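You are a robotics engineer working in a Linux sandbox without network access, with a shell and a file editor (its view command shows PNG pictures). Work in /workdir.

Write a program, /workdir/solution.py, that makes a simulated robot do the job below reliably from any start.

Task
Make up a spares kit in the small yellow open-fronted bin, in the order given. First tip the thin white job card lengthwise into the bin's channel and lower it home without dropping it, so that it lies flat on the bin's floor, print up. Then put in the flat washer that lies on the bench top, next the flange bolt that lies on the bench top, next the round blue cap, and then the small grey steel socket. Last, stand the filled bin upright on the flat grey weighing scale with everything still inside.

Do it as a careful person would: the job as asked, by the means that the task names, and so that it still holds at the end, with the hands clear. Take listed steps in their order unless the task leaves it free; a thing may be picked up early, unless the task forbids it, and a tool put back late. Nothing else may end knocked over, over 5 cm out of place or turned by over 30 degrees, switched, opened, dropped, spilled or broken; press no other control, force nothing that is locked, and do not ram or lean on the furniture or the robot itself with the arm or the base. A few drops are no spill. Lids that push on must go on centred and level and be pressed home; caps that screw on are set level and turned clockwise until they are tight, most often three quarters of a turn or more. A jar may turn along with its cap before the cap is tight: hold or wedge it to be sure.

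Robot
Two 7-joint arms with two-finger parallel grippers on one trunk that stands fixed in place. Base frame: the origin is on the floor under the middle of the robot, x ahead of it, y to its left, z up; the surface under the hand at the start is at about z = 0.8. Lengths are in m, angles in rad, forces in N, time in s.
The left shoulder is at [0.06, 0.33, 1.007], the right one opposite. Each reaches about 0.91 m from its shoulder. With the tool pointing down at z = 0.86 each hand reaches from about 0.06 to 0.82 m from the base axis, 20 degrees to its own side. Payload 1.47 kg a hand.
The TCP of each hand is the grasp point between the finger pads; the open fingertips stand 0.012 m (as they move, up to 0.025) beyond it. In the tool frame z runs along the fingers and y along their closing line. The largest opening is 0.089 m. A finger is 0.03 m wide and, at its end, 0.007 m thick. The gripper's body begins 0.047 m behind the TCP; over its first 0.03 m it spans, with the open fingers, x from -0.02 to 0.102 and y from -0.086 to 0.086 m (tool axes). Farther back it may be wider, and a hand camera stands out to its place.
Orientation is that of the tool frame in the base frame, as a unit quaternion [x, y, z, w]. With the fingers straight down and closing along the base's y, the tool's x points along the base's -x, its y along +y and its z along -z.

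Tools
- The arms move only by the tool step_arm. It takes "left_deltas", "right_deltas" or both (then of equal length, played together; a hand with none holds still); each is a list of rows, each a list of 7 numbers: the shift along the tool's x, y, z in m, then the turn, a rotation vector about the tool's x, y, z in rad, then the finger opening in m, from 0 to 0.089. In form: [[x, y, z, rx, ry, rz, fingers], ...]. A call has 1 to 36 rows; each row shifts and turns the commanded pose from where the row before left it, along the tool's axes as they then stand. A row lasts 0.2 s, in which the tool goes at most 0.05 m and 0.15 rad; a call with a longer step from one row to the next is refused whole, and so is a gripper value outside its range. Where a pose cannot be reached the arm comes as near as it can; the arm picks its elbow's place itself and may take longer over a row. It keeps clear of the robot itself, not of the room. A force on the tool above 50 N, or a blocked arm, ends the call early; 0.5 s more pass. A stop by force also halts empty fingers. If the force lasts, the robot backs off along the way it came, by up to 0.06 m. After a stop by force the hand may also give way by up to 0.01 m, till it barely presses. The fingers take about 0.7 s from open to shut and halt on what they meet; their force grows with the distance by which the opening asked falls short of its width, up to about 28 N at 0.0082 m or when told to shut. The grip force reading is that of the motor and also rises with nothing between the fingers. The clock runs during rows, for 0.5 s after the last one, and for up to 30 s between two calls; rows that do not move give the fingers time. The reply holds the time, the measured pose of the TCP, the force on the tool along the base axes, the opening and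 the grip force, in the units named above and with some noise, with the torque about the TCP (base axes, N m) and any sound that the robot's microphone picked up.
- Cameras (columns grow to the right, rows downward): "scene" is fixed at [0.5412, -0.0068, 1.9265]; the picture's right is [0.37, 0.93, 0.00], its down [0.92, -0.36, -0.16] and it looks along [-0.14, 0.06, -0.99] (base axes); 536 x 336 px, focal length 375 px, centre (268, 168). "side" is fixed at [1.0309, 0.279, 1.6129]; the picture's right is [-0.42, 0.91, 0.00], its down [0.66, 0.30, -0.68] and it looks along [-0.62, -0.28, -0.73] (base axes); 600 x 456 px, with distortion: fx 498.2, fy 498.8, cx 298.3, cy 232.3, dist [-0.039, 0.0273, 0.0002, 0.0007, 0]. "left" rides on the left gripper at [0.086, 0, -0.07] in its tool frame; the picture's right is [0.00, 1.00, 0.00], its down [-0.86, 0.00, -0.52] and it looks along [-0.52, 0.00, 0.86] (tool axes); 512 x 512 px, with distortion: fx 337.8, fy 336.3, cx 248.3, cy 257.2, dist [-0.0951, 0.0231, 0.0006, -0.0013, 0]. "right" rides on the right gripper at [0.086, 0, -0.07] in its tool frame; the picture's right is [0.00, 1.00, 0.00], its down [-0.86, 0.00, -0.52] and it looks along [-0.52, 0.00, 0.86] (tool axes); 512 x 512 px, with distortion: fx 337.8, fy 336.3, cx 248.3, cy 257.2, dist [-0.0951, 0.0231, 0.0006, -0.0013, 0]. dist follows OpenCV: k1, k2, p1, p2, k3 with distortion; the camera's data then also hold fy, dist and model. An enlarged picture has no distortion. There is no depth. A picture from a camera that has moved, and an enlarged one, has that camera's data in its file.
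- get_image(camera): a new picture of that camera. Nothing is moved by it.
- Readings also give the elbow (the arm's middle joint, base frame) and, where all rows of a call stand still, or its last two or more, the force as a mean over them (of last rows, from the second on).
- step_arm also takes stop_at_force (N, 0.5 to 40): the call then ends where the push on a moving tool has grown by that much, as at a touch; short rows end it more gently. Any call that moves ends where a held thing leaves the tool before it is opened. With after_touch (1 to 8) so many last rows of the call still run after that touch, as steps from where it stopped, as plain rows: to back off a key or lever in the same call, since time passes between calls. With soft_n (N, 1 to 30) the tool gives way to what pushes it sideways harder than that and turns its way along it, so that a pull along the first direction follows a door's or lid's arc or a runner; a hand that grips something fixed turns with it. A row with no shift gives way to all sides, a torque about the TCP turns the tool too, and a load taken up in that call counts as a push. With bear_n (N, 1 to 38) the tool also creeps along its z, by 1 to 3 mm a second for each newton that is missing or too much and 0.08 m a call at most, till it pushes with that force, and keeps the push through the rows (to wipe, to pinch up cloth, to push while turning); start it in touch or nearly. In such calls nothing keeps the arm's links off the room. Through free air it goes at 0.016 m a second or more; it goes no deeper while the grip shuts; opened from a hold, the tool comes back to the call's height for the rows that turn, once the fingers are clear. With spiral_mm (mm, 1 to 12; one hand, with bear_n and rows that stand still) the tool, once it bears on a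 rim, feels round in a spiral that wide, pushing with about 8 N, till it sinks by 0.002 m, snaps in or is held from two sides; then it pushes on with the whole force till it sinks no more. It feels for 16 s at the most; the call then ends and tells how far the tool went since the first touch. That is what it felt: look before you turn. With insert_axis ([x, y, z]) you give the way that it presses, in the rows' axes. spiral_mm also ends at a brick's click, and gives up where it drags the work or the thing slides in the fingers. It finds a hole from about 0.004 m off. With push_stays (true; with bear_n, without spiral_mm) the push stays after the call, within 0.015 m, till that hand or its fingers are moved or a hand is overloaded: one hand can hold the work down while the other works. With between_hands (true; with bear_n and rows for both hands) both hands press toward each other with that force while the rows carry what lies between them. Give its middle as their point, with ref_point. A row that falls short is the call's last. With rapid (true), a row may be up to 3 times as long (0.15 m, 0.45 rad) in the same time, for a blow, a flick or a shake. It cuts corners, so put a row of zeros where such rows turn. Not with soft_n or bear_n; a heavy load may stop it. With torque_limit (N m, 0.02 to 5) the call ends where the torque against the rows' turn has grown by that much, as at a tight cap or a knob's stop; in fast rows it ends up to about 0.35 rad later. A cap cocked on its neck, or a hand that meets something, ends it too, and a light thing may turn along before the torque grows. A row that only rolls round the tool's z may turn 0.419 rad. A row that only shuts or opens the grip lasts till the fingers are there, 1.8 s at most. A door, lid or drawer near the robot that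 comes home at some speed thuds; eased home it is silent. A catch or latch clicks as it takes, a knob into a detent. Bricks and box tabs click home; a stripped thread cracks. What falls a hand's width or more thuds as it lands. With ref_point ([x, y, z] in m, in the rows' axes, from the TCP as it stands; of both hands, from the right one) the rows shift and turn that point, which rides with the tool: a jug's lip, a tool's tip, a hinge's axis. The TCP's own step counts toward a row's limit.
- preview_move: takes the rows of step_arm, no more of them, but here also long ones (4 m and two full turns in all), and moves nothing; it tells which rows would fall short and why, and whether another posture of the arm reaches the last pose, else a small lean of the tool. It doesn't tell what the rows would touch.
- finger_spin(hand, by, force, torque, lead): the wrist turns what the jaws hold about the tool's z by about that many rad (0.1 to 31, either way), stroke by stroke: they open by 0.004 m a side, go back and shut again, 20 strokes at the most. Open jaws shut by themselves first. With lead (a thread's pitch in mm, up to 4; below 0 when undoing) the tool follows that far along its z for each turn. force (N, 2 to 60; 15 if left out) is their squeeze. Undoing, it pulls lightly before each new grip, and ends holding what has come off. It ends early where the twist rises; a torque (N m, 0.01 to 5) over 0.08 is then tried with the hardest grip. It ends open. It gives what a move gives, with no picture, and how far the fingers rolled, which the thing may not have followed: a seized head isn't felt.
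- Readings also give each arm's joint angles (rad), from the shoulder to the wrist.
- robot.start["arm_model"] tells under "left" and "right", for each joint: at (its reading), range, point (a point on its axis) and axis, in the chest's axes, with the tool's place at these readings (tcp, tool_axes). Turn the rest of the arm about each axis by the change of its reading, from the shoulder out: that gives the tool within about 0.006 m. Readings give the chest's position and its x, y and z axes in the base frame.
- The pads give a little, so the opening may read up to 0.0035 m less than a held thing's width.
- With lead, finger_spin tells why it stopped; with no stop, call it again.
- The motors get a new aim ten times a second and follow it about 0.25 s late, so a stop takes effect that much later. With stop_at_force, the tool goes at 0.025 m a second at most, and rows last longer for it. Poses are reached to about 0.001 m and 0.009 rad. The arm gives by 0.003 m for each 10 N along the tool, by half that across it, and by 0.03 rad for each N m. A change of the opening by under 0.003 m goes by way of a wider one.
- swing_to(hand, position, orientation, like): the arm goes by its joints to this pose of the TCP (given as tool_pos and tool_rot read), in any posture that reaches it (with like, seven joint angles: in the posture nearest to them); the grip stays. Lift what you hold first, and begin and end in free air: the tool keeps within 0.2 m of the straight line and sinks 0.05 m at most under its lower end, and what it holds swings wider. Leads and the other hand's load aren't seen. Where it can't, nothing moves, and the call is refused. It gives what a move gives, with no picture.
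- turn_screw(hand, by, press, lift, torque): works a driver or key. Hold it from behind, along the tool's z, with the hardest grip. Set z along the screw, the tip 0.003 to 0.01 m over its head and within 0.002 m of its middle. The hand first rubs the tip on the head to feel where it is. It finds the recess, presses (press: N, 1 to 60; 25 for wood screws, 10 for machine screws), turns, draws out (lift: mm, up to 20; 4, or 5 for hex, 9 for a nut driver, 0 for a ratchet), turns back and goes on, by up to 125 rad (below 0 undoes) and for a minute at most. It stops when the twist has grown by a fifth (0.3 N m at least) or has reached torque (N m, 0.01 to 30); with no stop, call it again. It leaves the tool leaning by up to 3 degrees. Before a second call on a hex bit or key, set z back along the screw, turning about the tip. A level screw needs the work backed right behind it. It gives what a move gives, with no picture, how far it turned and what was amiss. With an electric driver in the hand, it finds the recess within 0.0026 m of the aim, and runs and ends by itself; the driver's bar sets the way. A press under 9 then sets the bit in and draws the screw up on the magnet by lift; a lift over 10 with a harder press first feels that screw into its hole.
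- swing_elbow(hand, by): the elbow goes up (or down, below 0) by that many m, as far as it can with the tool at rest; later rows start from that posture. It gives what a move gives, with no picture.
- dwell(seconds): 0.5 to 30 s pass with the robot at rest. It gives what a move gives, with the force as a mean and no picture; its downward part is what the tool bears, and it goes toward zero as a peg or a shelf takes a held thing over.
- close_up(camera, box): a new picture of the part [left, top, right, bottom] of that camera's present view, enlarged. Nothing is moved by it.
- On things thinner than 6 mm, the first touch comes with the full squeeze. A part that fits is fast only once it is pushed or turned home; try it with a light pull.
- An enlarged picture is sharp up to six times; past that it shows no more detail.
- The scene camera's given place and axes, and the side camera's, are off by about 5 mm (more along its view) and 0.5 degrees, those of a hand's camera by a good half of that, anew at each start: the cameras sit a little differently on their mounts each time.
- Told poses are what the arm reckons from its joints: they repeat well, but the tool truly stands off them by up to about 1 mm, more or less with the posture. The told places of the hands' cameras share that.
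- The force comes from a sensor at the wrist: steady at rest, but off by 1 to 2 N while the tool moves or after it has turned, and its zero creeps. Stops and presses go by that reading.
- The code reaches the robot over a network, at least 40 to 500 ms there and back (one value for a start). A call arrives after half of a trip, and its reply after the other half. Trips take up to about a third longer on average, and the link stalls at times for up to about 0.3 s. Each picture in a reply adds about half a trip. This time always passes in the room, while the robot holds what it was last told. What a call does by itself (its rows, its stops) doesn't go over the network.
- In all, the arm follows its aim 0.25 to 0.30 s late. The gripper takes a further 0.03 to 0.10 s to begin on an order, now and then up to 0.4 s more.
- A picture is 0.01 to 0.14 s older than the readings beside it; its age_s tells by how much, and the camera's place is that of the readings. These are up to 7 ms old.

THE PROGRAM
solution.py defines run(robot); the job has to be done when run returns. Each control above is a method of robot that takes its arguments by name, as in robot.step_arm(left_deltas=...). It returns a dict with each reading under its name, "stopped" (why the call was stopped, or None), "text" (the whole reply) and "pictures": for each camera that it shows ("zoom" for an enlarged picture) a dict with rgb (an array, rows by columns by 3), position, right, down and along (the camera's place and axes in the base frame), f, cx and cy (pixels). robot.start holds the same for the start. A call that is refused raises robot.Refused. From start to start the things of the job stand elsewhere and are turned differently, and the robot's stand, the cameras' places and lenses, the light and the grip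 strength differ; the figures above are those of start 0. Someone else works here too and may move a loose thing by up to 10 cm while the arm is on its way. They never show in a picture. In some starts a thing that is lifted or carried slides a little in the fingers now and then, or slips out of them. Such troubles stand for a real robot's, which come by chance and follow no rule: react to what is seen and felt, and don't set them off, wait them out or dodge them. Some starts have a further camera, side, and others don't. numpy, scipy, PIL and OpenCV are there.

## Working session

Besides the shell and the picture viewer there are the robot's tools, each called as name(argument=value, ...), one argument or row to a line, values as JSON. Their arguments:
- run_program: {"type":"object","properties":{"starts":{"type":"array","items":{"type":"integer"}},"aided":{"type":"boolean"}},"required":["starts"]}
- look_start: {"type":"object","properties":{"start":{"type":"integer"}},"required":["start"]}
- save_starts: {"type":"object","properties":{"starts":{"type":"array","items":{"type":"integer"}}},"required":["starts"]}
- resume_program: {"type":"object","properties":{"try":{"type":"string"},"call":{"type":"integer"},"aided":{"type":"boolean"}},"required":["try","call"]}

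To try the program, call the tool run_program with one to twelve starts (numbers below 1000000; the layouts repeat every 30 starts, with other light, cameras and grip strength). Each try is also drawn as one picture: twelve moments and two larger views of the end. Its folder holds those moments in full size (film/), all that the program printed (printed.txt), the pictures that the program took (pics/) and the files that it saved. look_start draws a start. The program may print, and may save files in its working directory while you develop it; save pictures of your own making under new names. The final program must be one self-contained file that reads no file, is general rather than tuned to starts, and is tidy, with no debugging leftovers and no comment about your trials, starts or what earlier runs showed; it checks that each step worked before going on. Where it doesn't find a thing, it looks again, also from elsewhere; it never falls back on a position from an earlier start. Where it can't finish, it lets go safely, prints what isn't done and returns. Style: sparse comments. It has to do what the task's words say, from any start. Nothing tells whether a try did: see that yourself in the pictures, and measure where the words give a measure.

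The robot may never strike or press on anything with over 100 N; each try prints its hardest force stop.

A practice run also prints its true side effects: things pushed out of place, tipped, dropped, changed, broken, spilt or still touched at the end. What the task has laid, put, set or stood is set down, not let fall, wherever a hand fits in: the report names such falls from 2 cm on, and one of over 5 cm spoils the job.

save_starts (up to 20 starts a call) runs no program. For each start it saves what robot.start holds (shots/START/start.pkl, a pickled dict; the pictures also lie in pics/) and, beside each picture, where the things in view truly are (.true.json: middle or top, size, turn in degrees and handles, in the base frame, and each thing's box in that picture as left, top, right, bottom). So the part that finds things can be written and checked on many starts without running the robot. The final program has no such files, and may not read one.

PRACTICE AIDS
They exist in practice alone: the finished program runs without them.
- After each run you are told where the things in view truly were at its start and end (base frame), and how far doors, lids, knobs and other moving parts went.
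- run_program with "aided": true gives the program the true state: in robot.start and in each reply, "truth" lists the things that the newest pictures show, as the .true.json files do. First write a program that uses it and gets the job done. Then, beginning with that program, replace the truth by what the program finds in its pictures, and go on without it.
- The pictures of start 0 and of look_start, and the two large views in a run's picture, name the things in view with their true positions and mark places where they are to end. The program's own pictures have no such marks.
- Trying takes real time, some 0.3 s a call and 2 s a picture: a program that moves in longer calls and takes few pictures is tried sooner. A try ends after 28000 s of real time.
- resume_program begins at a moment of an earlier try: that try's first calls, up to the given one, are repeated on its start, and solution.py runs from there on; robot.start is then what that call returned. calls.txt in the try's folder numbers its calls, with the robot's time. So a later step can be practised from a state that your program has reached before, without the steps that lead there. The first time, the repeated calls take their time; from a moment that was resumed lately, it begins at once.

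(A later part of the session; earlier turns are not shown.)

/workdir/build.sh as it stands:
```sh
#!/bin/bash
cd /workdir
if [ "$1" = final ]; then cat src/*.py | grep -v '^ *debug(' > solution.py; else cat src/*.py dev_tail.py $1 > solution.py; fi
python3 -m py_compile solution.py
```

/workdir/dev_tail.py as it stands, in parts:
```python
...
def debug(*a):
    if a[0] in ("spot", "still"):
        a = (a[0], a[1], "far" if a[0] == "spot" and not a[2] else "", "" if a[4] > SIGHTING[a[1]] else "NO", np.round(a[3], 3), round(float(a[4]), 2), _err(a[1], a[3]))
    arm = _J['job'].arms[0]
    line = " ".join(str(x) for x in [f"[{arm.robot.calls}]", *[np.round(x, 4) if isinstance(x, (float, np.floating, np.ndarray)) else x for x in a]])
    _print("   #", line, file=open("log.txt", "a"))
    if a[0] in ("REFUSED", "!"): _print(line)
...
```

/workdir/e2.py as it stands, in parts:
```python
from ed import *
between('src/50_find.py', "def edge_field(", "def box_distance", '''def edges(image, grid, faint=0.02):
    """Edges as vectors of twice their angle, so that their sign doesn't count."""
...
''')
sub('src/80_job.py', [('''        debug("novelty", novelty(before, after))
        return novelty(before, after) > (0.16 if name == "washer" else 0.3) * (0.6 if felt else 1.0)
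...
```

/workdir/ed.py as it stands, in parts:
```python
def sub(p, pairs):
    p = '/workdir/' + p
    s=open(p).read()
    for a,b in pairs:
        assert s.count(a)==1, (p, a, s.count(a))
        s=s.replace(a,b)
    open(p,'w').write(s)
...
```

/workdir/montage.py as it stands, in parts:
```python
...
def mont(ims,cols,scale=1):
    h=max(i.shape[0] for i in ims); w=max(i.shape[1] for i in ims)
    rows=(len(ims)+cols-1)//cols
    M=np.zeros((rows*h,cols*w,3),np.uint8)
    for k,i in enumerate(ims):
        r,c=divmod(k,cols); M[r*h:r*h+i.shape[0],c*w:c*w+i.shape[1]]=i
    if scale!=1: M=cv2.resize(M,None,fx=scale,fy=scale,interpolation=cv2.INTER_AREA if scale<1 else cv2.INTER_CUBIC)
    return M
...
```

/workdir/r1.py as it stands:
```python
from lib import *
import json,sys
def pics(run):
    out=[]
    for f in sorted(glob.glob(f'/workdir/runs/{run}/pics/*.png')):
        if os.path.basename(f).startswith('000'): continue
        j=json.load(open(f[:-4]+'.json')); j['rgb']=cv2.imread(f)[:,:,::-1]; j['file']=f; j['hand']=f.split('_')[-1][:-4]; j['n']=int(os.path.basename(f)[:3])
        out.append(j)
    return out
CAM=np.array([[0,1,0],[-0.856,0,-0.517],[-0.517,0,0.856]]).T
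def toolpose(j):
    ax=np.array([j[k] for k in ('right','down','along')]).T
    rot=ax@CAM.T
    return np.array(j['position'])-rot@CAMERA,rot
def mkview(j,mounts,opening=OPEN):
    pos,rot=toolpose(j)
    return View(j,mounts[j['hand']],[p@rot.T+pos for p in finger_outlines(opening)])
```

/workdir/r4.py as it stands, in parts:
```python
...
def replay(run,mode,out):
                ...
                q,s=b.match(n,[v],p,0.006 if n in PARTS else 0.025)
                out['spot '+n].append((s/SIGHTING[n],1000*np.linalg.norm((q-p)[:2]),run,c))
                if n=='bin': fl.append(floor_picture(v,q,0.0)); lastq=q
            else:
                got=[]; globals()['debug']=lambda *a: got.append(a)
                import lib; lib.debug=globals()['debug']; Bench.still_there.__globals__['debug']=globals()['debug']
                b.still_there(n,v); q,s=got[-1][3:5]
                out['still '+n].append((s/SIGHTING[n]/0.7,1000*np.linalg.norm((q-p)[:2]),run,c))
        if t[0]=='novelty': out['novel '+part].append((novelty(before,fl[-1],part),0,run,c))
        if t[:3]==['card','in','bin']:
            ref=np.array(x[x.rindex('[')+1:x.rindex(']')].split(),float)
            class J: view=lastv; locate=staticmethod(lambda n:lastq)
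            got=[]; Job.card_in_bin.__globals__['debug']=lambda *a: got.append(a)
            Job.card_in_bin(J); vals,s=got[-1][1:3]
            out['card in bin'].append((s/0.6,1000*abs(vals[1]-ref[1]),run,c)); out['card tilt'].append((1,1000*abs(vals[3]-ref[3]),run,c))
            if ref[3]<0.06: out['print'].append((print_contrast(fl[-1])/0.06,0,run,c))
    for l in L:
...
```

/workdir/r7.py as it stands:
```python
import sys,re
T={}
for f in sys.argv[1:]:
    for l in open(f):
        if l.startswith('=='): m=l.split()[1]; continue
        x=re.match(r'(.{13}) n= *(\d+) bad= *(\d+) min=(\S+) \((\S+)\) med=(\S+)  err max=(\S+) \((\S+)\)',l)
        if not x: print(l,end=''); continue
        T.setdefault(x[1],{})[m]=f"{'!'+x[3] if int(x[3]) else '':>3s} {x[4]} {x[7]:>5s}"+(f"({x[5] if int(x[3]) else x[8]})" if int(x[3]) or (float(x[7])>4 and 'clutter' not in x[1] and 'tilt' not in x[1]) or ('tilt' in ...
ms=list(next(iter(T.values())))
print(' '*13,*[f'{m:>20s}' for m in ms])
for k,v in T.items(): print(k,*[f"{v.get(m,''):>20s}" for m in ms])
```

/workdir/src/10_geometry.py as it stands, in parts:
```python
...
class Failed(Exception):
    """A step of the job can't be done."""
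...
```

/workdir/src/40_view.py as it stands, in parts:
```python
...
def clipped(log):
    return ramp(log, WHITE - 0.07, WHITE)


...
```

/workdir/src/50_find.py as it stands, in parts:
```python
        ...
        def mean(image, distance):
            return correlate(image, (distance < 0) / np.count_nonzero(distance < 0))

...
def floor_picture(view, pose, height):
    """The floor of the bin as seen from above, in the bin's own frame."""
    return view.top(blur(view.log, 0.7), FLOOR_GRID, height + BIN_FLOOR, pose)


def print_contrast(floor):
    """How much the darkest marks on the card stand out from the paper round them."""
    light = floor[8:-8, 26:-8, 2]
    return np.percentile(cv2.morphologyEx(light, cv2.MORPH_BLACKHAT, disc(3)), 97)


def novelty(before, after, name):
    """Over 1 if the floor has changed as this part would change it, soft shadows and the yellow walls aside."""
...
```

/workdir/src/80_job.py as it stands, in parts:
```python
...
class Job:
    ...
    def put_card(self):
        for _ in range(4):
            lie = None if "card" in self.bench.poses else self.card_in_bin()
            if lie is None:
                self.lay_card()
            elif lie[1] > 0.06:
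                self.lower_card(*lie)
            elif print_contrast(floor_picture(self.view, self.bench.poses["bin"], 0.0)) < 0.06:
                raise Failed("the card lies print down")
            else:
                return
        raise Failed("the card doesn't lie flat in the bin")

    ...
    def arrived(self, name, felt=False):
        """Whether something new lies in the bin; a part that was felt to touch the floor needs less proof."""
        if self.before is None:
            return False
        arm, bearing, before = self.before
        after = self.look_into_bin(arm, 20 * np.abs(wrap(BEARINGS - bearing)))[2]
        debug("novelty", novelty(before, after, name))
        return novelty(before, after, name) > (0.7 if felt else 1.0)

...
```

View /workdir/v/cl.png

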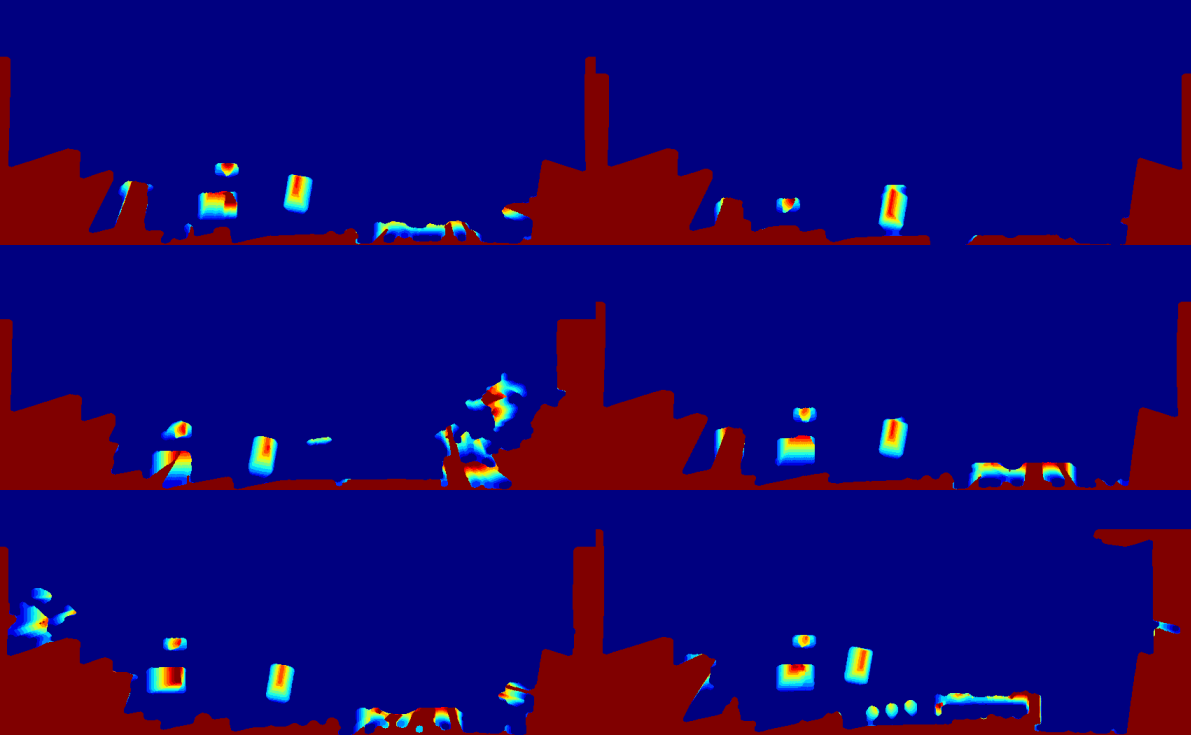

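```bash
cd /workdir; python3 - <<'E'
from ed import *
sub('src/50_find.py',[("def print_contrast(floor):",'''def legible(floor):
    """The share of the card that isn't washed out."""
    return 1 - clipped(floor[8:-8, 26:-8].min(2)).mean()


def print_contrast(floor):''')])
sub('src/80_job.py',[("""            elif print_contrast(floor_picture(self.view, self.bench.poses["bin"], 0.0)) < 0.06:
                raise Failed("the card lies print down")
            else:
                return
""","""            else:
                floor = floor_picture(self.view, self.bench.poses["bin"], 0.0)
                if print_contrast(floor) < 0.06 and legible(floor) > 0.5:
                    raise Failed("the card lies print down")
                return
"""),("> (0.7 if felt else 1.0)","> (0.7 * legible(after) if felt else 1.0)"),
('debug("novelty", novelty(before, after, name))','debug("novelty", novelty(before, after, name), legible(after))')])
sub('r4.py',[("out['novel '+part].append((novelty(before,fl[-1],part),0,run,c))","out['novel '+part].append((novelty(before,fl[-1],part)/0.7/legible(fl[-1]),1-legible(fl[-1]),run,c))")])
E
head -c 600 runs/041_start133/calls.txt; for s in 133 141 144; do echo; echo $s; ls runs/041_start$s/pics/*.png | sed 's/.*\///; s/.png//; s/_left/l/; s/_right/r/' | tr '\n' ' '; done
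```

```text
1 4.5 s step_arm
2 6.5 s swing_to
3 7.4 s step_arm
4 11.1 s step_arm
5 12.5 s swing_to
6 12.7 s get_image
7 15.1 s step_arm
8 15.3 s get_image
9 17.6 s step_arm
10 19.2 s swing_to
11 19.4 s get_image
12 22.8 s step_arm
13 23.0 s get_image
14 29.3 s step_arm
15 30.9 s swing_to
16 31.1 s get_image
17 35.7 s step_arm
18 37.5 s swing_to
19 38.5 s step_arm
20 41.4 s step_arm
21 41.5 s get_image
22 45.6 s step_arm
23 46.9 s swing_to
24 47.1 s get_image
25 49.9 s step_arm
26 51.5 s swing_to
27 51.7 s get_image
28 55.8 s step_arm
29 56.0 s get_image
30 58.4 s step_arm
31 59.9 s swing_to
32 60.1 s get_
133
000l 000r 000_scene 000_side 008r 010r 014r 017r 021r 028l 032l 035l 038l 041l 044l 047l 052l 064l 069l 082l 085l 097l 101l 104l 117l 119l 125l 133l 138l 139l 147l 153l 162l 166l 171l 176l 200l 211l 215l 219l 225l 235l 246l 249l 253l 258l 265l 270l 273l 276l 284l 294l 297l 301l 305l 312l 323l 329r 333r 337r 342r 350r 
141
000l 000r 000_scene 000_side 006r 010r 014r 017r 021r 028l 032l 035l 038l 042l 046l 050l 055l 067l 072l 083l 087l 098l 102l 107l 115l 118l 119l 127l 137r 145r 153l 158l 163l 194l 205l 209l 213l 217l 228l 239l 242l 245l 249l 257l 262l 266l 269l 278l 290l 293l 296l 301l 311l 324l 327l 330l 334l 340l 348l 
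144
000l 000r 000_scene 000_side 006r 009r 013r 016r 020r 027l 031l 035l 039l 042l 046l 049l 055l 067l 073l 084l 088l 099l 105l 117l 121l 125l 139l 141l 146l 154l 158l 159l 167l 172l 181l 184l 188l 194l 210l 221l 225l 230l 235l 247l 259l 262l 265l 269l 277l 288l 292l 295l 300l 308l 312l 315l 318l 326l 337l 340l 343l 348l 354l 362l 
```

```bash
cd /workdir; python3 - <<'E'
from r1 import *
ims=[]
for s,ns in {133:(249,253,258,265,270),141:(242,245,249,257,262),144:(292,295,300,308,312)}.items():
    P={j['n']:j for j in pics(f'041_start{s}')}
    for n in ns:
        im=cv2.resize(P[n]['rgb'][:,:,::-1],(300,300)); cv2.putText(im,f'{s}:{n}',(5,20),0,.7,(0,0,255),2); ims.append(im)
cv2.imwrite('v/miss.png',mont(ims,5))
E
```

```text
(no output)
```

View /workdir/v/miss.png

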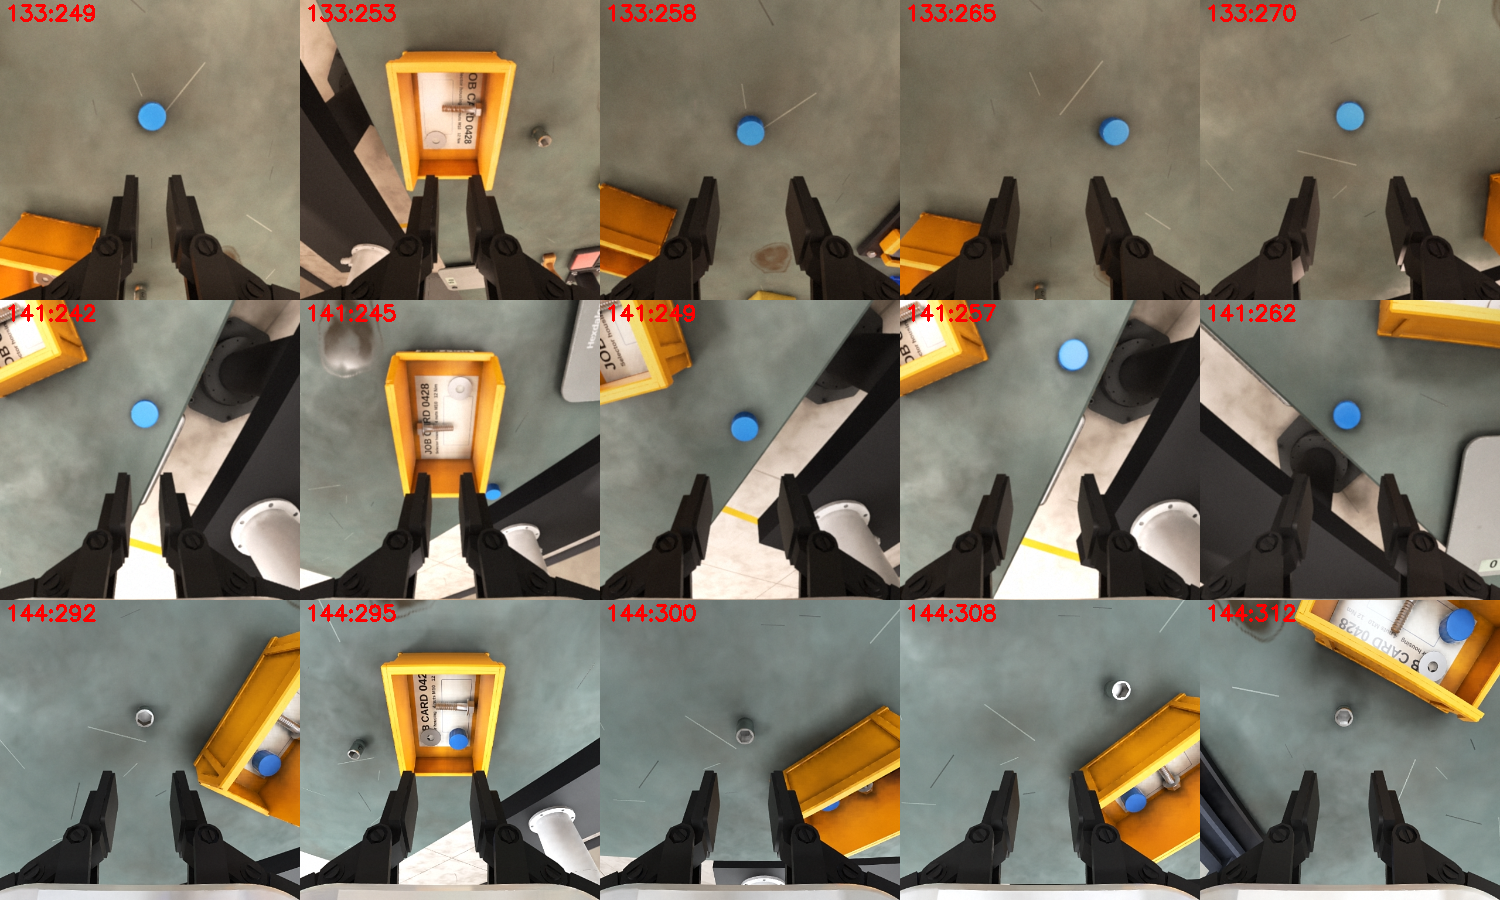

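```bash
cd /workdir; export OMP_NUM_THREADS=1 OPENBLAS_NUM_THREADS=1; (python3 r4.py same > o_a.txt 2>&1 &  python3 r4.py bright > o_b.txt 2>&1; wait); python3 r7.py o_a.txt o_b.txt; ./build.sh
```

```text
                              same               bright
card in bin             1.45   0.1           1.40   1.3
card tilt               1.00   1.6     1.00  33.6(122:89)
clutter+                1.00  24.4           1.00 171.2
clutter-                1.00  27.5           1.00  26.1
edge                    1.00   2.0           1.00   3.0
far bin                 1.41   0.1           1.40   0.4
far bolt                1.20   1.0           1.20   0.4
far cap                 1.72   0.1           1.59   0.3
far card                1.79   0.0           1.79   1.4
far scale               1.89   0.1           2.02   0.4
far socket              1.47   0.1           1.48   0.2
far washer              1.73   0.2           1.62   0.1
grasp                   1.00   2.6           1.00   3.0
novel bolt              2.89   0.3           2.77   0.8
novel cap               1.96   0.1           2.97   0.7
novel socket            2.03   0.0           1.95   0.6
novel washer            1.82   0.5           1.79   0.8
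print                   4.16   0.0           4.08   0.0
spot bin                1.03   0.7           1.16   1.2
spot bolt               1.24   1.1           1.33   1.4
spot cap                1.94   0.5           1.95   0.7
spot card               1.74   0.7           1.77   1.3
spot scale              1.73   0.8           1.79   1.0
spot socket             1.22   0.7           1.20   0.9
spot washer             1.05   0.6           1.07   0.7
still bin               1.49   0.9           1.30   1.9
still bolt              1.67   1.7           1.75   1.8
still cap               2.67   0.6           2.51   0.7
still card              2.86   0.6           1.80   1.1
still scale             2.37   0.0           2.59   0.0
still socket            1.61   0.7           1.46   3.8
still washer            2.15   0.6           2.00   0.8
```

run_program(
  starts=[143,212,207,210,217,26],
  aided=true,
)

```text
start 143: the program ran to its end; ended at 582 s after 292 calls; force stops 0; side effects: none; picture: runs/043_start143/film.png
truly, at the start (base frame, m): job card middle [0.357, 0.356, 0.8], turned -98.0 degrees; small bolt bin top [0.506, 0.024, 0.804], turned -17.0 degrees; washer middle [0.401, 0.001, 0.801], turned 171.0 degrees; flange bolt middle [0.365, 0.139, 0.808], turned -1.0 degrees; new breather cap middle [0.34, 0.062, 0.808], turned 163.0 degrees; socket middle [0.449, 0.3, 0.814], turned 113.0 degrees; small bolt bin middle [0.505, 0.022, 0.837], turned -17.0 degrees; bench scale middle [0.349, -0.242, 0.809], turned -50.0 degrees; bench scale tare button middle [0.319, -0.34, 0.819], slid to -0.0 (shut 0.0, open 0.002); rubber stamp middle [0.548, -0.3, 0.839], turned -90.0 degrees; sponge middle [0.65, 0.0, 0.816]
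truly, at the end (base frame, m): job card middle [0.361, -0.238, 0.822], turned -153.0 degrees; small bolt bin top [0.35, -0.241, 0.822], turned -63.0 degrees; washer middle [0.308, -0.241, 0.823], turned -63.0 degrees; flange bolt middle [0.368, -0.245, 0.83], turned -153.0 degrees; new breather cap middle [0.328, -0.275, 0.83], turned -156.0 degrees; socket middle [0.335, -0.225, 0.836], turned 117.0 degrees; small bolt bin middle [0.348, -0.242, 0.855], turned -63.0 degrees; bench scale middle [0.349, -0.242, 0.809], turned -50.0 degrees; bench scale tare button middle [0.319, -0.34, 0.819], slid to -0.0 (shut 0.0, open 0.002); nutrunner trigger middle [0.644, -0.46, 1.003], slid to -0.0 (shut 0.0, open 0.004); main battery pack middle [0.67, -0.46, 1.112], turned -90.0 degrees
truly, parts that move: bench scale tare button slides from 0 (shut) to 2 (open) mm: -0 at the start, -0 to -0 on the way, -0 at the end; nutrunner trigger slides from 0 (shut) to 4 (open) mm: -0 at the start, -0 to -0 on the way, -0 at the end; left bench drawer slides from 0 (shut) to 380 (open) mm: 0 at the start, 0 to 0 on the way, 0 at the end

start 212: the program ran to its end; ended at 506 s after 255 calls; force stops 0; side effects: none; picture: runs/043_start212/film.png
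truly, at the start (base frame, m): job card middle [0.429, 0.51, 0.8], turned -14.0 degrees; small bolt bin top [0.532, 0.143, 0.804], turned -75.0 degrees; washer middle [0.445, 0.011, 0.801], turned 33.0 degrees; flange bolt middle [0.375, 0.115, 0.808], turned -64.0 degrees; new breather cap middle [0.331, 0.34, 0.808], turned -67.0 degrees; socket middle [0.561, 0.262, 0.814], turned -68.0 degrees; small bolt bin middle [0.53, 0.142, 0.837], turned -75.0 degrees; bench scale middle [0.423, -0.209, 0.809], turned 50.0 degrees; bench scale tare button middle [0.524, -0.222, 0.819], slid to -0.0 (shut 0.0, open 0.002); rubber stamp middle [0.63, -0.196, 0.839], turned -90.0 degrees; sponge middle [0.7, 0.0, 0.816]
truly, at the end (base frame, m): job card middle [0.43, -0.218, 0.822], turned -53.0 degrees; small bolt bin top [0.425, -0.209, 0.822], turned -143.0 degrees; washer middle [0.419, -0.167, 0.823], turned 157.0 degrees; flange bolt middle [0.422, -0.229, 0.83], turned 126.0 degrees; new breather cap middle [0.388, -0.195, 0.83], turned -105.0 degrees; socket middle [0.439, -0.193, 0.836], turned -123.0 degrees; small bolt bin middle [0.424, -0.207, 0.855], turned -143.0 degrees; bench scale middle [0.423, -0.209, 0.809], turned 50.0 degrees
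truly, parts that move: bench scale tare button slides from 0 (shut) to 2 (open) mm: -0 at the start, -0 to -0 on the way, -0 at the end; nutrunner trigger slides from 0 (shut) to 4 (open) mm: -0 at the start, -0 to -0 on the way, -0 at the end; left bench drawer slides from 0 (shut) to 380 (open) mm: 0 at the start, 0 to 0 on the way, 0 at the end

start 207: the program ran to its end; ended at 615 s after 334 calls; force stops 0; side effects: none; picture: runs/043_start207/film.png
truly, at the start (base frame, m): job card middle [0.35, 0.382, 0.8], turned 57.0 degrees; small bolt bin top [0.401, 0.01, 0.804], turned -118.0 degrees; washer middle [0.519, 0.2, 0.801], turned -16.0 degrees; flange bolt middle [0.539, -0.125, 0.808], turned -134.0 degrees; new breather cap middle [0.343, 0.165, 0.808], turned 49.0 degrees; socket middle [0.527, 0.405, 0.814], turned -37.0 degrees; small bolt bin middle [0.399, 0.011, 0.837], turned -118.0 degrees; bench scale middle [0.437, -0.351, 0.809], turned 6.0 degrees; left bench drawer middle [0.444, 0.25, 0.675], slid to 0.0 (shut 0.0, open 0.38); front right nut middle [0.784, 0.228, 0.929], turned -90.0 degrees; rubber stamp middle [0.58, -0.257, 0.839], turned -90.0 degrees
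truly, at the end (base frame, m): job card middle [0.439, -0.339, 0.822], turned 83.0 degrees; small bolt bin top [0.437, -0.35, 0.822], turned -7.0 degrees; washer middle [0.411, -0.382, 0.823], turned -7.0 degrees; flange bolt middle [0.452, -0.336, 0.83], turned -96.0 degrees; new breather cap middle [0.453, -0.387, 0.83], turned 13.0 degrees; socket middle [0.414, -0.35, 0.836], turned -127.0 degrees; small bolt bin middle [0.437, -0.351, 0.855], turned -7.0 degrees; bench scale middle [0.437, -0.351, 0.809], turned 6.0 degrees; nutrunner trigger middle [0.644, -0.51, 1.003], slid to -0.0 (shut 0.0, open 0.004); main battery pack middle [0.67, -0.51, 1.112], turned -90.0 degrees; bench scale tare button middle [0.5, -0.431, 0.819], slid to -0.0 (shut 0.0, open 0.002)
truly, parts that move: left bench drawer slides from 0 (shut) to 380 (open) mm: 0 at the start, 0 to 0 on the way, 0 at the end; nutrunner trigger slides from 0 (shut) to 4 (open) mm: -0 at the start, -0 to -0 on the way, -0 at the end; bench scale tare button slides from 0 (shut) to 2 (open) mm: -0 at the start, -0 to -0 on the way, -0 at the end
[168] ! Trying again: the fingers missed the washer.

start 210: the program ran to its end; ended at 661 s after 310 calls; force stops 0; side effects: none; picture: runs/043_start210/film.png
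truly, at the start (base frame, m): job card middle [0.415, 0.367, 0.8], turned -102.0 degrees; small bolt bin top [0.583, 0.05, 0.804], turned 180.0 degrees; washer middle [0.409, 0.11, 0.801], turned 178.0 degrees; flange bolt middle [0.341, -0.132, 0.808], turned 87.0 degrees; new breather cap middle [0.383, 0.208, 0.808], turned 68.0 degrees; socket middle [0.605, 0.351, 0.814], turned -10.0 degrees; small bolt bin middle [0.583, 0.052, 0.837], turned 180.0 degrees; bench scale middle [0.456, -0.319, 0.809], turned -36.0 degrees
truly, at the end (base frame, m): job card middle [0.447, -0.327, 0.822], turned 41.0 degrees; small bolt bin top [0.456, -0.32, 0.822], turned 131.0 degrees; washer middle [0.495, -0.311, 0.823], turned -169.0 degrees; flange bolt middle [0.436, -0.319, 0.83], turned 41.0 degrees; new breather cap middle [0.47, -0.283, 0.83], turned -72.0 degrees; socket middle [0.472, -0.332, 0.836], turned -169.0 degrees; small bolt bin middle [0.457, -0.319, 0.855], turned 131.0 degrees; bench scale middle [0.456, -0.319, 0.809], turned -36.0 degrees; bench scale tare button middle [0.451, -0.421, 0.819], slid to -0.0 (shut 0.0, open 0.002)
truly, parts that move: nutrunner trigger slides from 0 (shut) to 4 (open) mm: -0 at the start, -0 to -0 on the way, -0 at the end; bench scale tare button slides from 0 (shut) to 2 (open) mm: -0 at the start, -0 to -0 on the way, -0 at the end; left bench drawer slides from 0 (shut) to 380 (open) mm: 0 at the start, 0 to 0 on the way, 0 at the end
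[193] ! Trying again: the bolt isn't where it was.

start 217: the program ran to its end; ended at 540 s after 295 calls; force stops 0; side effects: none; picture: runs/043_start217/film.png
truly, at the start (base frame, m): job card middle [0.495, 0.413, 0.8], turned 79.0 degrees; small bolt bin top [0.551, 0.123, 0.804], turned -163.0 degrees; washer middle [0.418, 0.241, 0.801], turned -77.0 degrees; flange bolt middle [0.426, 0.154, 0.808], turned -160.0 degrees; new breather cap middle [0.664, 0.177, 0.808], turned -138.0 degrees; socket middle [0.68, 0.28, 0.814], turned -106.0 degrees; small bolt bin middle [0.55, 0.125, 0.837], turned -163.0 degrees; bench scale middle [0.419, -0.088, 0.809], turned 97.0 degrees; bench scale tare button middle [0.498, -0.023, 0.819], slid to -0.0 (shut 0.0, open 0.002); rubber stamp middle [0.63, -0.203, 0.839], turned -90.0 degrees
truly, at the end (base frame, m): job card middle [0.433, -0.089, 0.822], turned -7.0 degrees; small bolt bin top [0.423, -0.087, 0.822], turned -97.0 degrees; washer middle [0.389, -0.064, 0.823], turned -96.0 degrees; flange bolt middle [0.433, -0.103, 0.83], turned 173.0 degrees; new breather cap middle [0.383, -0.103, 0.83], turned -86.0 degrees; socket middle [0.418, -0.066, 0.836], turned -157.0 degrees; small bolt bin middle [0.421, -0.087, 0.855], turned -97.0 degrees; bench scale middle [0.419, -0.088, 0.809], turned 97.0 degrees
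truly, parts that move: bench scale tare button slides from 0 (shut) to 2 (open) mm: -0 at the start, -0 to -0 on the way, -0 at the end; nutrunner trigger slides from 0 (shut) to 4 (open) mm: -0 at the start, -0 to -0 on the way, -0 at the end; left bench drawer slides from 0 (shut) to 380 (open) mm: 0 at the start, 0 to 0 on the way, 0 at the end

start 26: the program ran to its end; ended at 625 s after 288 calls; force stops 0; side effects: none; picture: runs/043_start26/film.png
truly, at the start (base frame, m): job card middle [0.456, 0.314, 0.8], turned -66.0 degrees; small bolt bin top [0.482, -0.111, 0.804], turned -172.0 degrees; washer middle [0.471, 0.154, 0.801], turned -5.0 degrees; flange bolt middle [0.326, -0.019, 0.808], turned 115.0 degrees; new breather cap middle [0.68, 0.321, 0.808], turned -61.0 degrees; socket middle [0.541, 0.246, 0.814], turned -76.0 degrees; small bolt bin middle [0.482, -0.109, 0.837], turned -172.0 degrees; bench scale middle [0.428, -0.351, 0.809], turned 21.0 degrees
truly, at the end (base frame, m): job card middle [0.429, -0.362, 0.822], turned -83.0 degrees; small bolt bin top [0.429, -0.352, 0.822], turned -173.0 degrees; washer middle [0.443, -0.311, 0.823], turned 7.0 degrees; flange bolt middle [0.419, -0.366, 0.83], turned 97.0 degrees; new breather cap middle [0.403, -0.319, 0.83], turned 52.0 degrees; socket middle [0.45, -0.347, 0.836], turned -52.0 degrees; small bolt bin middle [0.429, -0.35, 0.855], turned -173.0 degrees; bench scale middle [0.428, -0.351, 0.809], turned 21.0 degrees; bench scale tare button middle [0.51, -0.412, 0.819], slid to -0.0 (shut 0.0, open 0.002)
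truly, parts that move: bench scale tare button slides from 0 (shut) to 2 (open) mm: -0 at the start, -0 to -0 on the way, -0 at the end; left bench drawer slides from 0 (shut) to 380 (open) mm: 0 at the start, 0 to 0 on the way, 0 at the end
```

```bash
cd /workdir; rm -rf src_043; cp -r src src_043; cat chk.sh; ./chk.sh 043 2>&1 | cut -c1-200 | head -60; sed -n '/@ .* put_part washer/,/@ .* put_part bolt/p' runs/043_start207/log.txt | cut -c1-190 | sed 's/\[ *-\?[0-9.]* *-\?[0-9.]* *-\?[0-9.]* *-\?[0-9.]* *-\?[0-9.]* *-\?[0-9.]* *-\?[0-9.]* *\]//' | head -75
```

```text
#!/bin/bash
for d in runs/$1*; do echo "${d#runs/} carry:$(grep -c carry_bin $d/log.txt) drag:$(grep -c drag_card $d/log.txt) turn:$(grep -c turn_card $d/log.txt) |" $(grep "set at\|held 0" $d/log.txt | awk '{printf "%.1f ", $NF*1000}') '| nov' $(grep novelty $d/log.txt | awk '{printf "%.2f ", $NF}') '|' $(grep "card in bin" $d/log.txt | sed 's/.*card in bin//' | tr -d '[]' | awk '{printf "(%.0f %.2f s%.2f) ", $2*1000, $4, $5}'); grep " NO " $d/log.txt | awk '{ for(i=1;i<=NF;i++) if($i=="err") s=$(i-1); if (!($3=="still" && $4=="bin" && s>0.45)) print}' | cut -c4-100 | head -${2:-3}; done
043_start143 carry:1 drag:2 turn:3 | 25.9 -0.0 9.9 -0.6 27.5 0.1 17.3 0.0 | nov 0.33 0.44 0.51 0.61 | (16 0.36 s0.90) (76 0.03 s0.99)
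043_start207 carry:2 drag:2 turn:2 | 17.6 26.0 -0.3 10.0 -0.5 27.2 0.1 17.2 0.0 | nov 0.53 0.79 0.98 0.97 | (18 0.33 s0.99) (76 -0.01 s0.90)
043_start210 carry:2 drag:2 turn:2 | 26.1 0.4 9.9 0.1 27.3 0.2 16.8 -0.8 | nov 0.99 0.99 1.00 1.00 | (19 0.33 s1.00) (75 -0.03 s0.90)
043_start212 carry:1 drag:1 turn:1 | 25.9 0.2 9.9 -0.3 27.5 0.1 19.2 -0.6 | nov 0.75 1.00 0.99 0.98 | (18 0.33 s0.99) (76 0.00 s0.98)
043_start217 carry:2 drag:1 turn:3 | 26.0 -0.1 10.1 -0.2 27.7 0.8 17.1 -1.7 | nov 1.00 1.00 1.00 1.00 | (20 0.33 s1.00) (76 0.01 s0.89)
043_start26 carry:1 drag:1 turn:2 | 26.1 0.5 10.1 0.3 27.3 0.1 16.8 -0.1 | nov 0.91 0.98 1.00 0.99 | (18 0.34 s1.00) (76 0.00 s0.97)
   #  @ 146 put_part washer
147 302 step_arm l 7  y180 [ 0.65 -0.23 -0.31  2.35 -0.18  0.83  0.45] [ 0.1 -0.4  0.1] 0.0696 0.0   
148 303 swing_to l 0  y180 [ 0.31 -0.22  0.01  2.35 -0.08  0.82  0.37] [-0.1 -0.1  0.2] 0.0696 0.1   
149 304 step_arm l 1  y-180 [ 0.31 -0.17  0.02  2.41 -0.1   0.71  0.4 ] [-0.2  0.2 -0.4] 0.0696 0.0   
   #  spot washer   [0.519 0.199 0.   ] 0.63 err [ 0 -1]
151 306 step_arm l 2  y-180 [ 0.31 -0.22  0.02  2.35 -0.08  0.82  0.38] [ 0.4  0.1 -0.4] 0.0696 0.1   
152 308 step_arm l 8  y-148 [0.43 0.03 0.23 1.96 0.09 1.19 1.18] [ 0.1 -0.4 -0.2] 0.0696 0.0   
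153 309 swing_to l 0  y-148 [0.43 0.03 0.23 1.96 0.09 1.19 1.18] [-0.2  0.   0.4] 0.0696 0.1   
   #  spot bin   [0.4   0.011 5.265] 0.78 err [0 0] -0d
155 311 step_arm l 1  y-148 [0.43 0.03 0.23 1.96 0.09 1.19 1.18] [-0.2  0.1  0.1] 0.0416 0.1   
156 313 step_arm l 7  y-180 [0.23 0.03 0.05 2.03 0.   1.08 0.28] [-0.2 -0.3  0.1] 0.0416 0.0   
157 314 step_arm l 1  y180 [ 0.23  0.07  0.05  2.08 -0.    0.99  0.28] [-0.1 -0.2  0.4] 0.0416 0.0   
   #  still washer   [0.518 0.2   0.   ] 0.77 err [-1  0]
159 319 step_arm l 20  y-180 [ 0.23  0.22  0.04  2.2  -0.02  0.72  0.29] [0.1 0.2 0.1] 0.0416 0.0 {'stop_at_force': 5.0}  
160 321 step_arm l 10  y180 [ 0.23  0.24  0.05  2.2  -0.02  0.71  0.28] [ 0.1 -0.2  0.2] 0.0416 0.1 {'stop_at_force': 2.0} stopped in row 7 (left hand): the force on th
161 322 step_arm l 5  y180 [ 0.23  0.24  0.05  2.2  -0.02  0.71  0.28] [0.3 0.  0.4] 0.0416 0.1 {'stop_at_force': 2.0} stopped in row 3 (left hand): the force on the to
162 323 step_arm l 3  y180 [ 0.23  0.24  0.05  2.2  -0.02  0.71  0.28] [-1.8  0.7  4.2] 0.0416 0.1 {'bear_n': 3}  
163 326 step_arm l 5  y180 [ 0.23  0.23  0.04  2.19 -0.02  0.72  0.29] [-0.3  0.2 -0.2] 0.0276 0.2 {'bear_n': 3} stopped in row 5 (left hand): the held thing left the t
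164 327 step_arm l 5  y180 [ 0.23  0.23  0.04  2.19 -0.02  0.72  0.29] [-1.3  0.3  3.6] 0.026 0.3 {'bear_n': 3}  
165 329 step_arm l 5  y180 [ 0.23  0.23  0.04  2.19 -0.02  0.71  0.3 ] [1.1 0.3 3.2] 0.0216 0.0 {'bear_n': 3}  
166 331 step_arm l 1  y180 [ 0.23  0.23  0.04  2.19 -0.02  0.72  0.29] [0. 0. 0.] 0.0236 0.1   
167 332 step_arm l 3  y180 [ 0.23  0.23  0.04  2.19 -0.02  0.72  0.29] [ 0.2 -0.2 -0.1] 0.0176 0.1   
   #  washer held 0.0176
168 333 step_arm l 1  y180 [ 0.23  0.23  0.04  2.19 -0.02  0.72  0.29] [ 0.2  0.  -0.3] 0.0416 0.2   
   #  ! Trying again: the fingers missed the washer.
169 335 step_arm l 7  y180 [ 0.23  0.04  0.05  2.02 -0.01  1.08  0.28] [-0.3  0.  -0.4] 0.0416 0.1   
   #  @ 169 put_part washer
170 337 step_arm l 3  y-180 [ 0.24 -0.21  0.08  2.34 -0.06  0.83  0.36] [0.  0.3 0. ] 0.0416 0.1   
171 338 step_arm l 1  y-180 [ 0.24 -0.17  0.08  2.4  -0.07  0.72  0.37] [ 0.1 -0.2  0. ] 0.0416 0.1   
   #  spot washer   [0.52  0.199 0.   ] 0.61 err [ 0 -1]
173 340 step_arm l 2  y-180 [ 0.24 -0.22  0.08  2.35 -0.06  0.82  0.36] [ 0.5  0.5 -0.1] 0.0416 0.1   
174 343 step_arm l 8  y-148 [0.36 0.03 0.3  1.96 0.09 1.18 1.18] [ 0.2 -0.2 -0.2] 0.0416 0.0   
175 344 swing_to l 0  y-148 [0.36 0.03 0.3  1.96 0.09 1.18 1.18] [ 0.1  0.  -0.1] 0.0416 0.1   
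   #  spot bin   [0.4   0.011 5.268] 0.76 err [0 0] -0d
177 347 step_arm l 7  y180 [ 0.16  0.04  0.11  2.01 -0.    1.09  0.28] [-0.1 -0.1 -0.1] 0.0416 0.1   
178 348 step_arm l 1  y-180 [ 0.16  0.07  0.12  2.08 -0.01  0.99  0.29] [-0.1 -0.1 -0.3] 0.0416 0.2   
   #  still washer   [0.52  0.199 0.   ] 0.77 err [ 0 -1]
180 352 step_arm l 20  y-180 [ 0.17  0.22  0.11  2.19 -0.04  0.72  0.3 ] [0.2 0.2 0. ] 0.0416 0.1 {'stop_at_force': 5.0}  
181 355 step_arm l 11  y-180 [ 0.17  0.24  0.11  2.19 -0.04  0.71  0.3 ] [0.1 0.2 0.2] 0.0416 0.1 {'stop_at_force': 2.0} stopped in row 9 (left hand): the force on the 
182 356 step_arm l 5  y-180 [ 0.17  0.24  0.11  2.19 -0.04  0.71  0.3 ] [0.  0.1 0.4] 0.0416 0.0 {'stop_at_force': 2.0} stopped in row 3 (left hand): the force on the t
183 357 step_arm l 3  y-180 [ 0.17  0.24  0.11  2.19 -0.04  0.71  0.3 ] [-1.6  0.2  4.2] 0.0416 0.2 {'bear_n': 3}  
184 359 step_arm l 5  y-180 [ 0.17  0.24  0.11  2.19 -0.04  0.71  0.3 ] [1.1 0.1 2.5] 0.0284 2.3 {'bear_n': 3}  
185 361 step_arm l 5  y180 [ 0.17  0.24  0.11  2.19 -0.04  0.71  0.3 ] [-0.2  0.   3.3] 0.0284 9.1 {'bear_n': 3}  
186 362 step_arm l 1  y180 [ 0.17  0.24  0.11  2.19 -0.04  0.71  0.3 ] [-0.4  0.   0.3] 0.042 0.0   
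187 363 step_arm l 3  y-170 [ 0.19  0.22  0.09  2.19 -0.03  0.73  0.48] [ 0.   0.2 -0.7] 0.042 0.2 {'stop_at_force': 10.0}  
188 366 step_arm l 12  y-170 [ 0.19  0.24  0.09  2.2  -0.03  0.71  0.48] [-0.3  0.   0.4] 0.042 0.0 {'stop_at_force': 2.0} stopped in row 10 (left hand): the force on t
189 367 step_arm l 4  y-170 [ 0.19  0.24  0.09  2.19 -0.03  0.71  0.48] [-0.1  0.2  0.4] 0.042 0.1 {'stop_at_force': 2.0} stopped in row 3 (left hand): the force on the
190 368 step_arm l 3  y-170 [ 0.19  0.24  0.09  2.19 -0.03  0.71  0.48] [-1.8  0.7  4.2] 0.042 0.3 {'bear_n': 3}  
191 371 step_arm l 5  y-170 [ 0.19  0.24  0.09  2.19 -0.03  0.71  0.48] [-0.2 -0.4  3. ] 0.0296 5.7 {'bear_n': 3}  
192 372 step_arm l 1  y-170 [ 0.19  0.24  0.09  2.19 -0.03  0.71  0.48] [-0.3  0.3  0.5] 0.0423 0.0   
193 373 step_arm l 4  y170 [ 0.15  0.22  0.13  2.19 -0.04  0.73  0.13] [-0.4 -0.4 -0.1] 0.0423 0.1 {'stop_at_force': 10.0}  
194 376 step_arm l 12  y170 [ 0.15  0.24  0.13  2.19 -0.04  0.71  0.13] [0.2 0.2 0.6] 0.0423 0.1 {'stop_at_force': 2.0} stopped in row 10 (left hand): the force on the 
195 377 step_arm l 5  y170 [ 0.15  0.24  0.13  2.19 -0.05  0.71  0.13] [-0.2  0.1  0.3] 0.0423 0.4 {'stop_at_force': 2.0} stopped in row 3 (left hand): the force on the
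196 378 step_arm l 3  y170 [ 0.15  0.24  0.13  2.19 -0.05  0.71  0.13] [-1.9  0.6  4.1] 0.0423 0.7 {'bear_n': 3}  
197 381 step_arm l 5  y170 [ 0.15  0.24  0.13  2.19 -0.04  0.72  0.13] [-0.7 -0.2  2.9] 0.0276 0.1 {'bear_n': 3}  
198 383 step_arm l 5  y170 [ 0.15  0.24  0.13  2.19 -0.04  0.72  0.13] [-0.5 -0.4  3. ] 0.0284 0.1 {'bear_n': 3}  
199 385 step_arm l 5  y170 [ 0.15  0.24  0.13  2.19 -0.04  0.72  0.13] [-0.8  0.1  2.8] 0.026 7.9 {'bear_n': 3}  
200 386 step_arm l 1  y170 [ 0.15  0.23  0.13  2.19 -0.04  0.72  0.13] [-0.1 -0.1 -0.2] 0.026 8.1   
201 387 step_arm l 3  y170 [ 0.15  0.23  0.13  2.19 -0.04  0.72  0.13] [-0.4  0.1 -0.4] 0.026 26.9   
   #  washer held 0.026
202 388 step_arm l 3  y170 [ 0.15  0.22  0.13  2.18 -0.04  0.74  0.13] [ 0.   0.1 -0.1] 0.026 27.0   
203 390 step_arm l 7  y170 [ 0.14  0.04  0.14  2.02 -0.    1.09  0.1 ] [-0.1  0.1 -0.2] 0.026 26.6   
204 393 step_arm l 9  y122 [ 0.42 -0.11  0.39  2.15  0.04  1.1  -0.23] [ 0.   0.1 -0.6] 0.026 26.5   
205 394 swing_to l 0  y122 [ 0.78 -0.1   0.04  2.14  0.    1.1  -0.2 ] [-0.8  0.2 -0.4] 0.026 27.2   
206 395 step_arm l 2  y122 [ 0.77 -0.05  0.05  2.23  0.    0.96 -0.2 ] [-0.3  0.1 -0.3] 0.026 26.5   
   #    ~ washer [0.52, 0.2, 0.801] -> [0.359, 0.01, 0.9] -58.0 0
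   #  still bin   [0.399 0.009 5.267] 0.88 err [-2 -2] -0d
208 399 step_arm l 15  y122 [ 0.76  0.07  0.06  2.33 -0.01  0.74 -0.19] [0.1 0.2 0.5] 0.026 26.7 {'stop_at_force': 5.0}  
209 403 step_arm l 22  y122 [ 0.76  0.12  0.06  2.34 -0.01  0.68 -0.19] [-0.1  0.1  0.3] 0.026 27.2 {'stop_at_force': 2.0} stopped in row 17 (left hand): the force on t
210 404 step_arm l 8  y122 [ 0.76  0.12  0.06  2.34 -0.01  0.68 -0.19] [-0.3 -0.1  0. ] 0.026 26.6 {'stop_at_force': 2.0} stopped in row 3 (left hand): the force on the
   #  washer set at -0.0003
211 405 step_arm l 1  y122 [ 0.76  0.12  0.06  2.34 -0.01  0.69 -0.19] [-0.2 -0.3 -0.3] 0.026 26.7   
212 406 step_arm l 2  y122 [ 0.76  0.12  0.06  2.34 -0.01  0.69 -0.19] [-0.1  0.   0. ] 0.0344 0.1   
213 407 step_arm l 4  y122 [ 0.76  0.07  0.06  2.33 -0.01  0.74 -0.19] [ 0.1  0.1 -0.3] 0.0344 0.1   
214 409 step_arm l 4  y122 [ 0.75 -0.05  0.07  2.23  0.    0.96 -0.2 ] [ 0.1 -0.4 -0.2] 0.0344 0.2   
```

```bash
cd /workdir; ./build.sh final; grep -c "debug\|truth\|pickle" solution.py; awk 'length>120' solution.py | wc -l; md5sum solution.py; cp solution.py final_044.py
```

```text
0
0
f091eb476f139dc02455fc2c7c243491  solution.py
```

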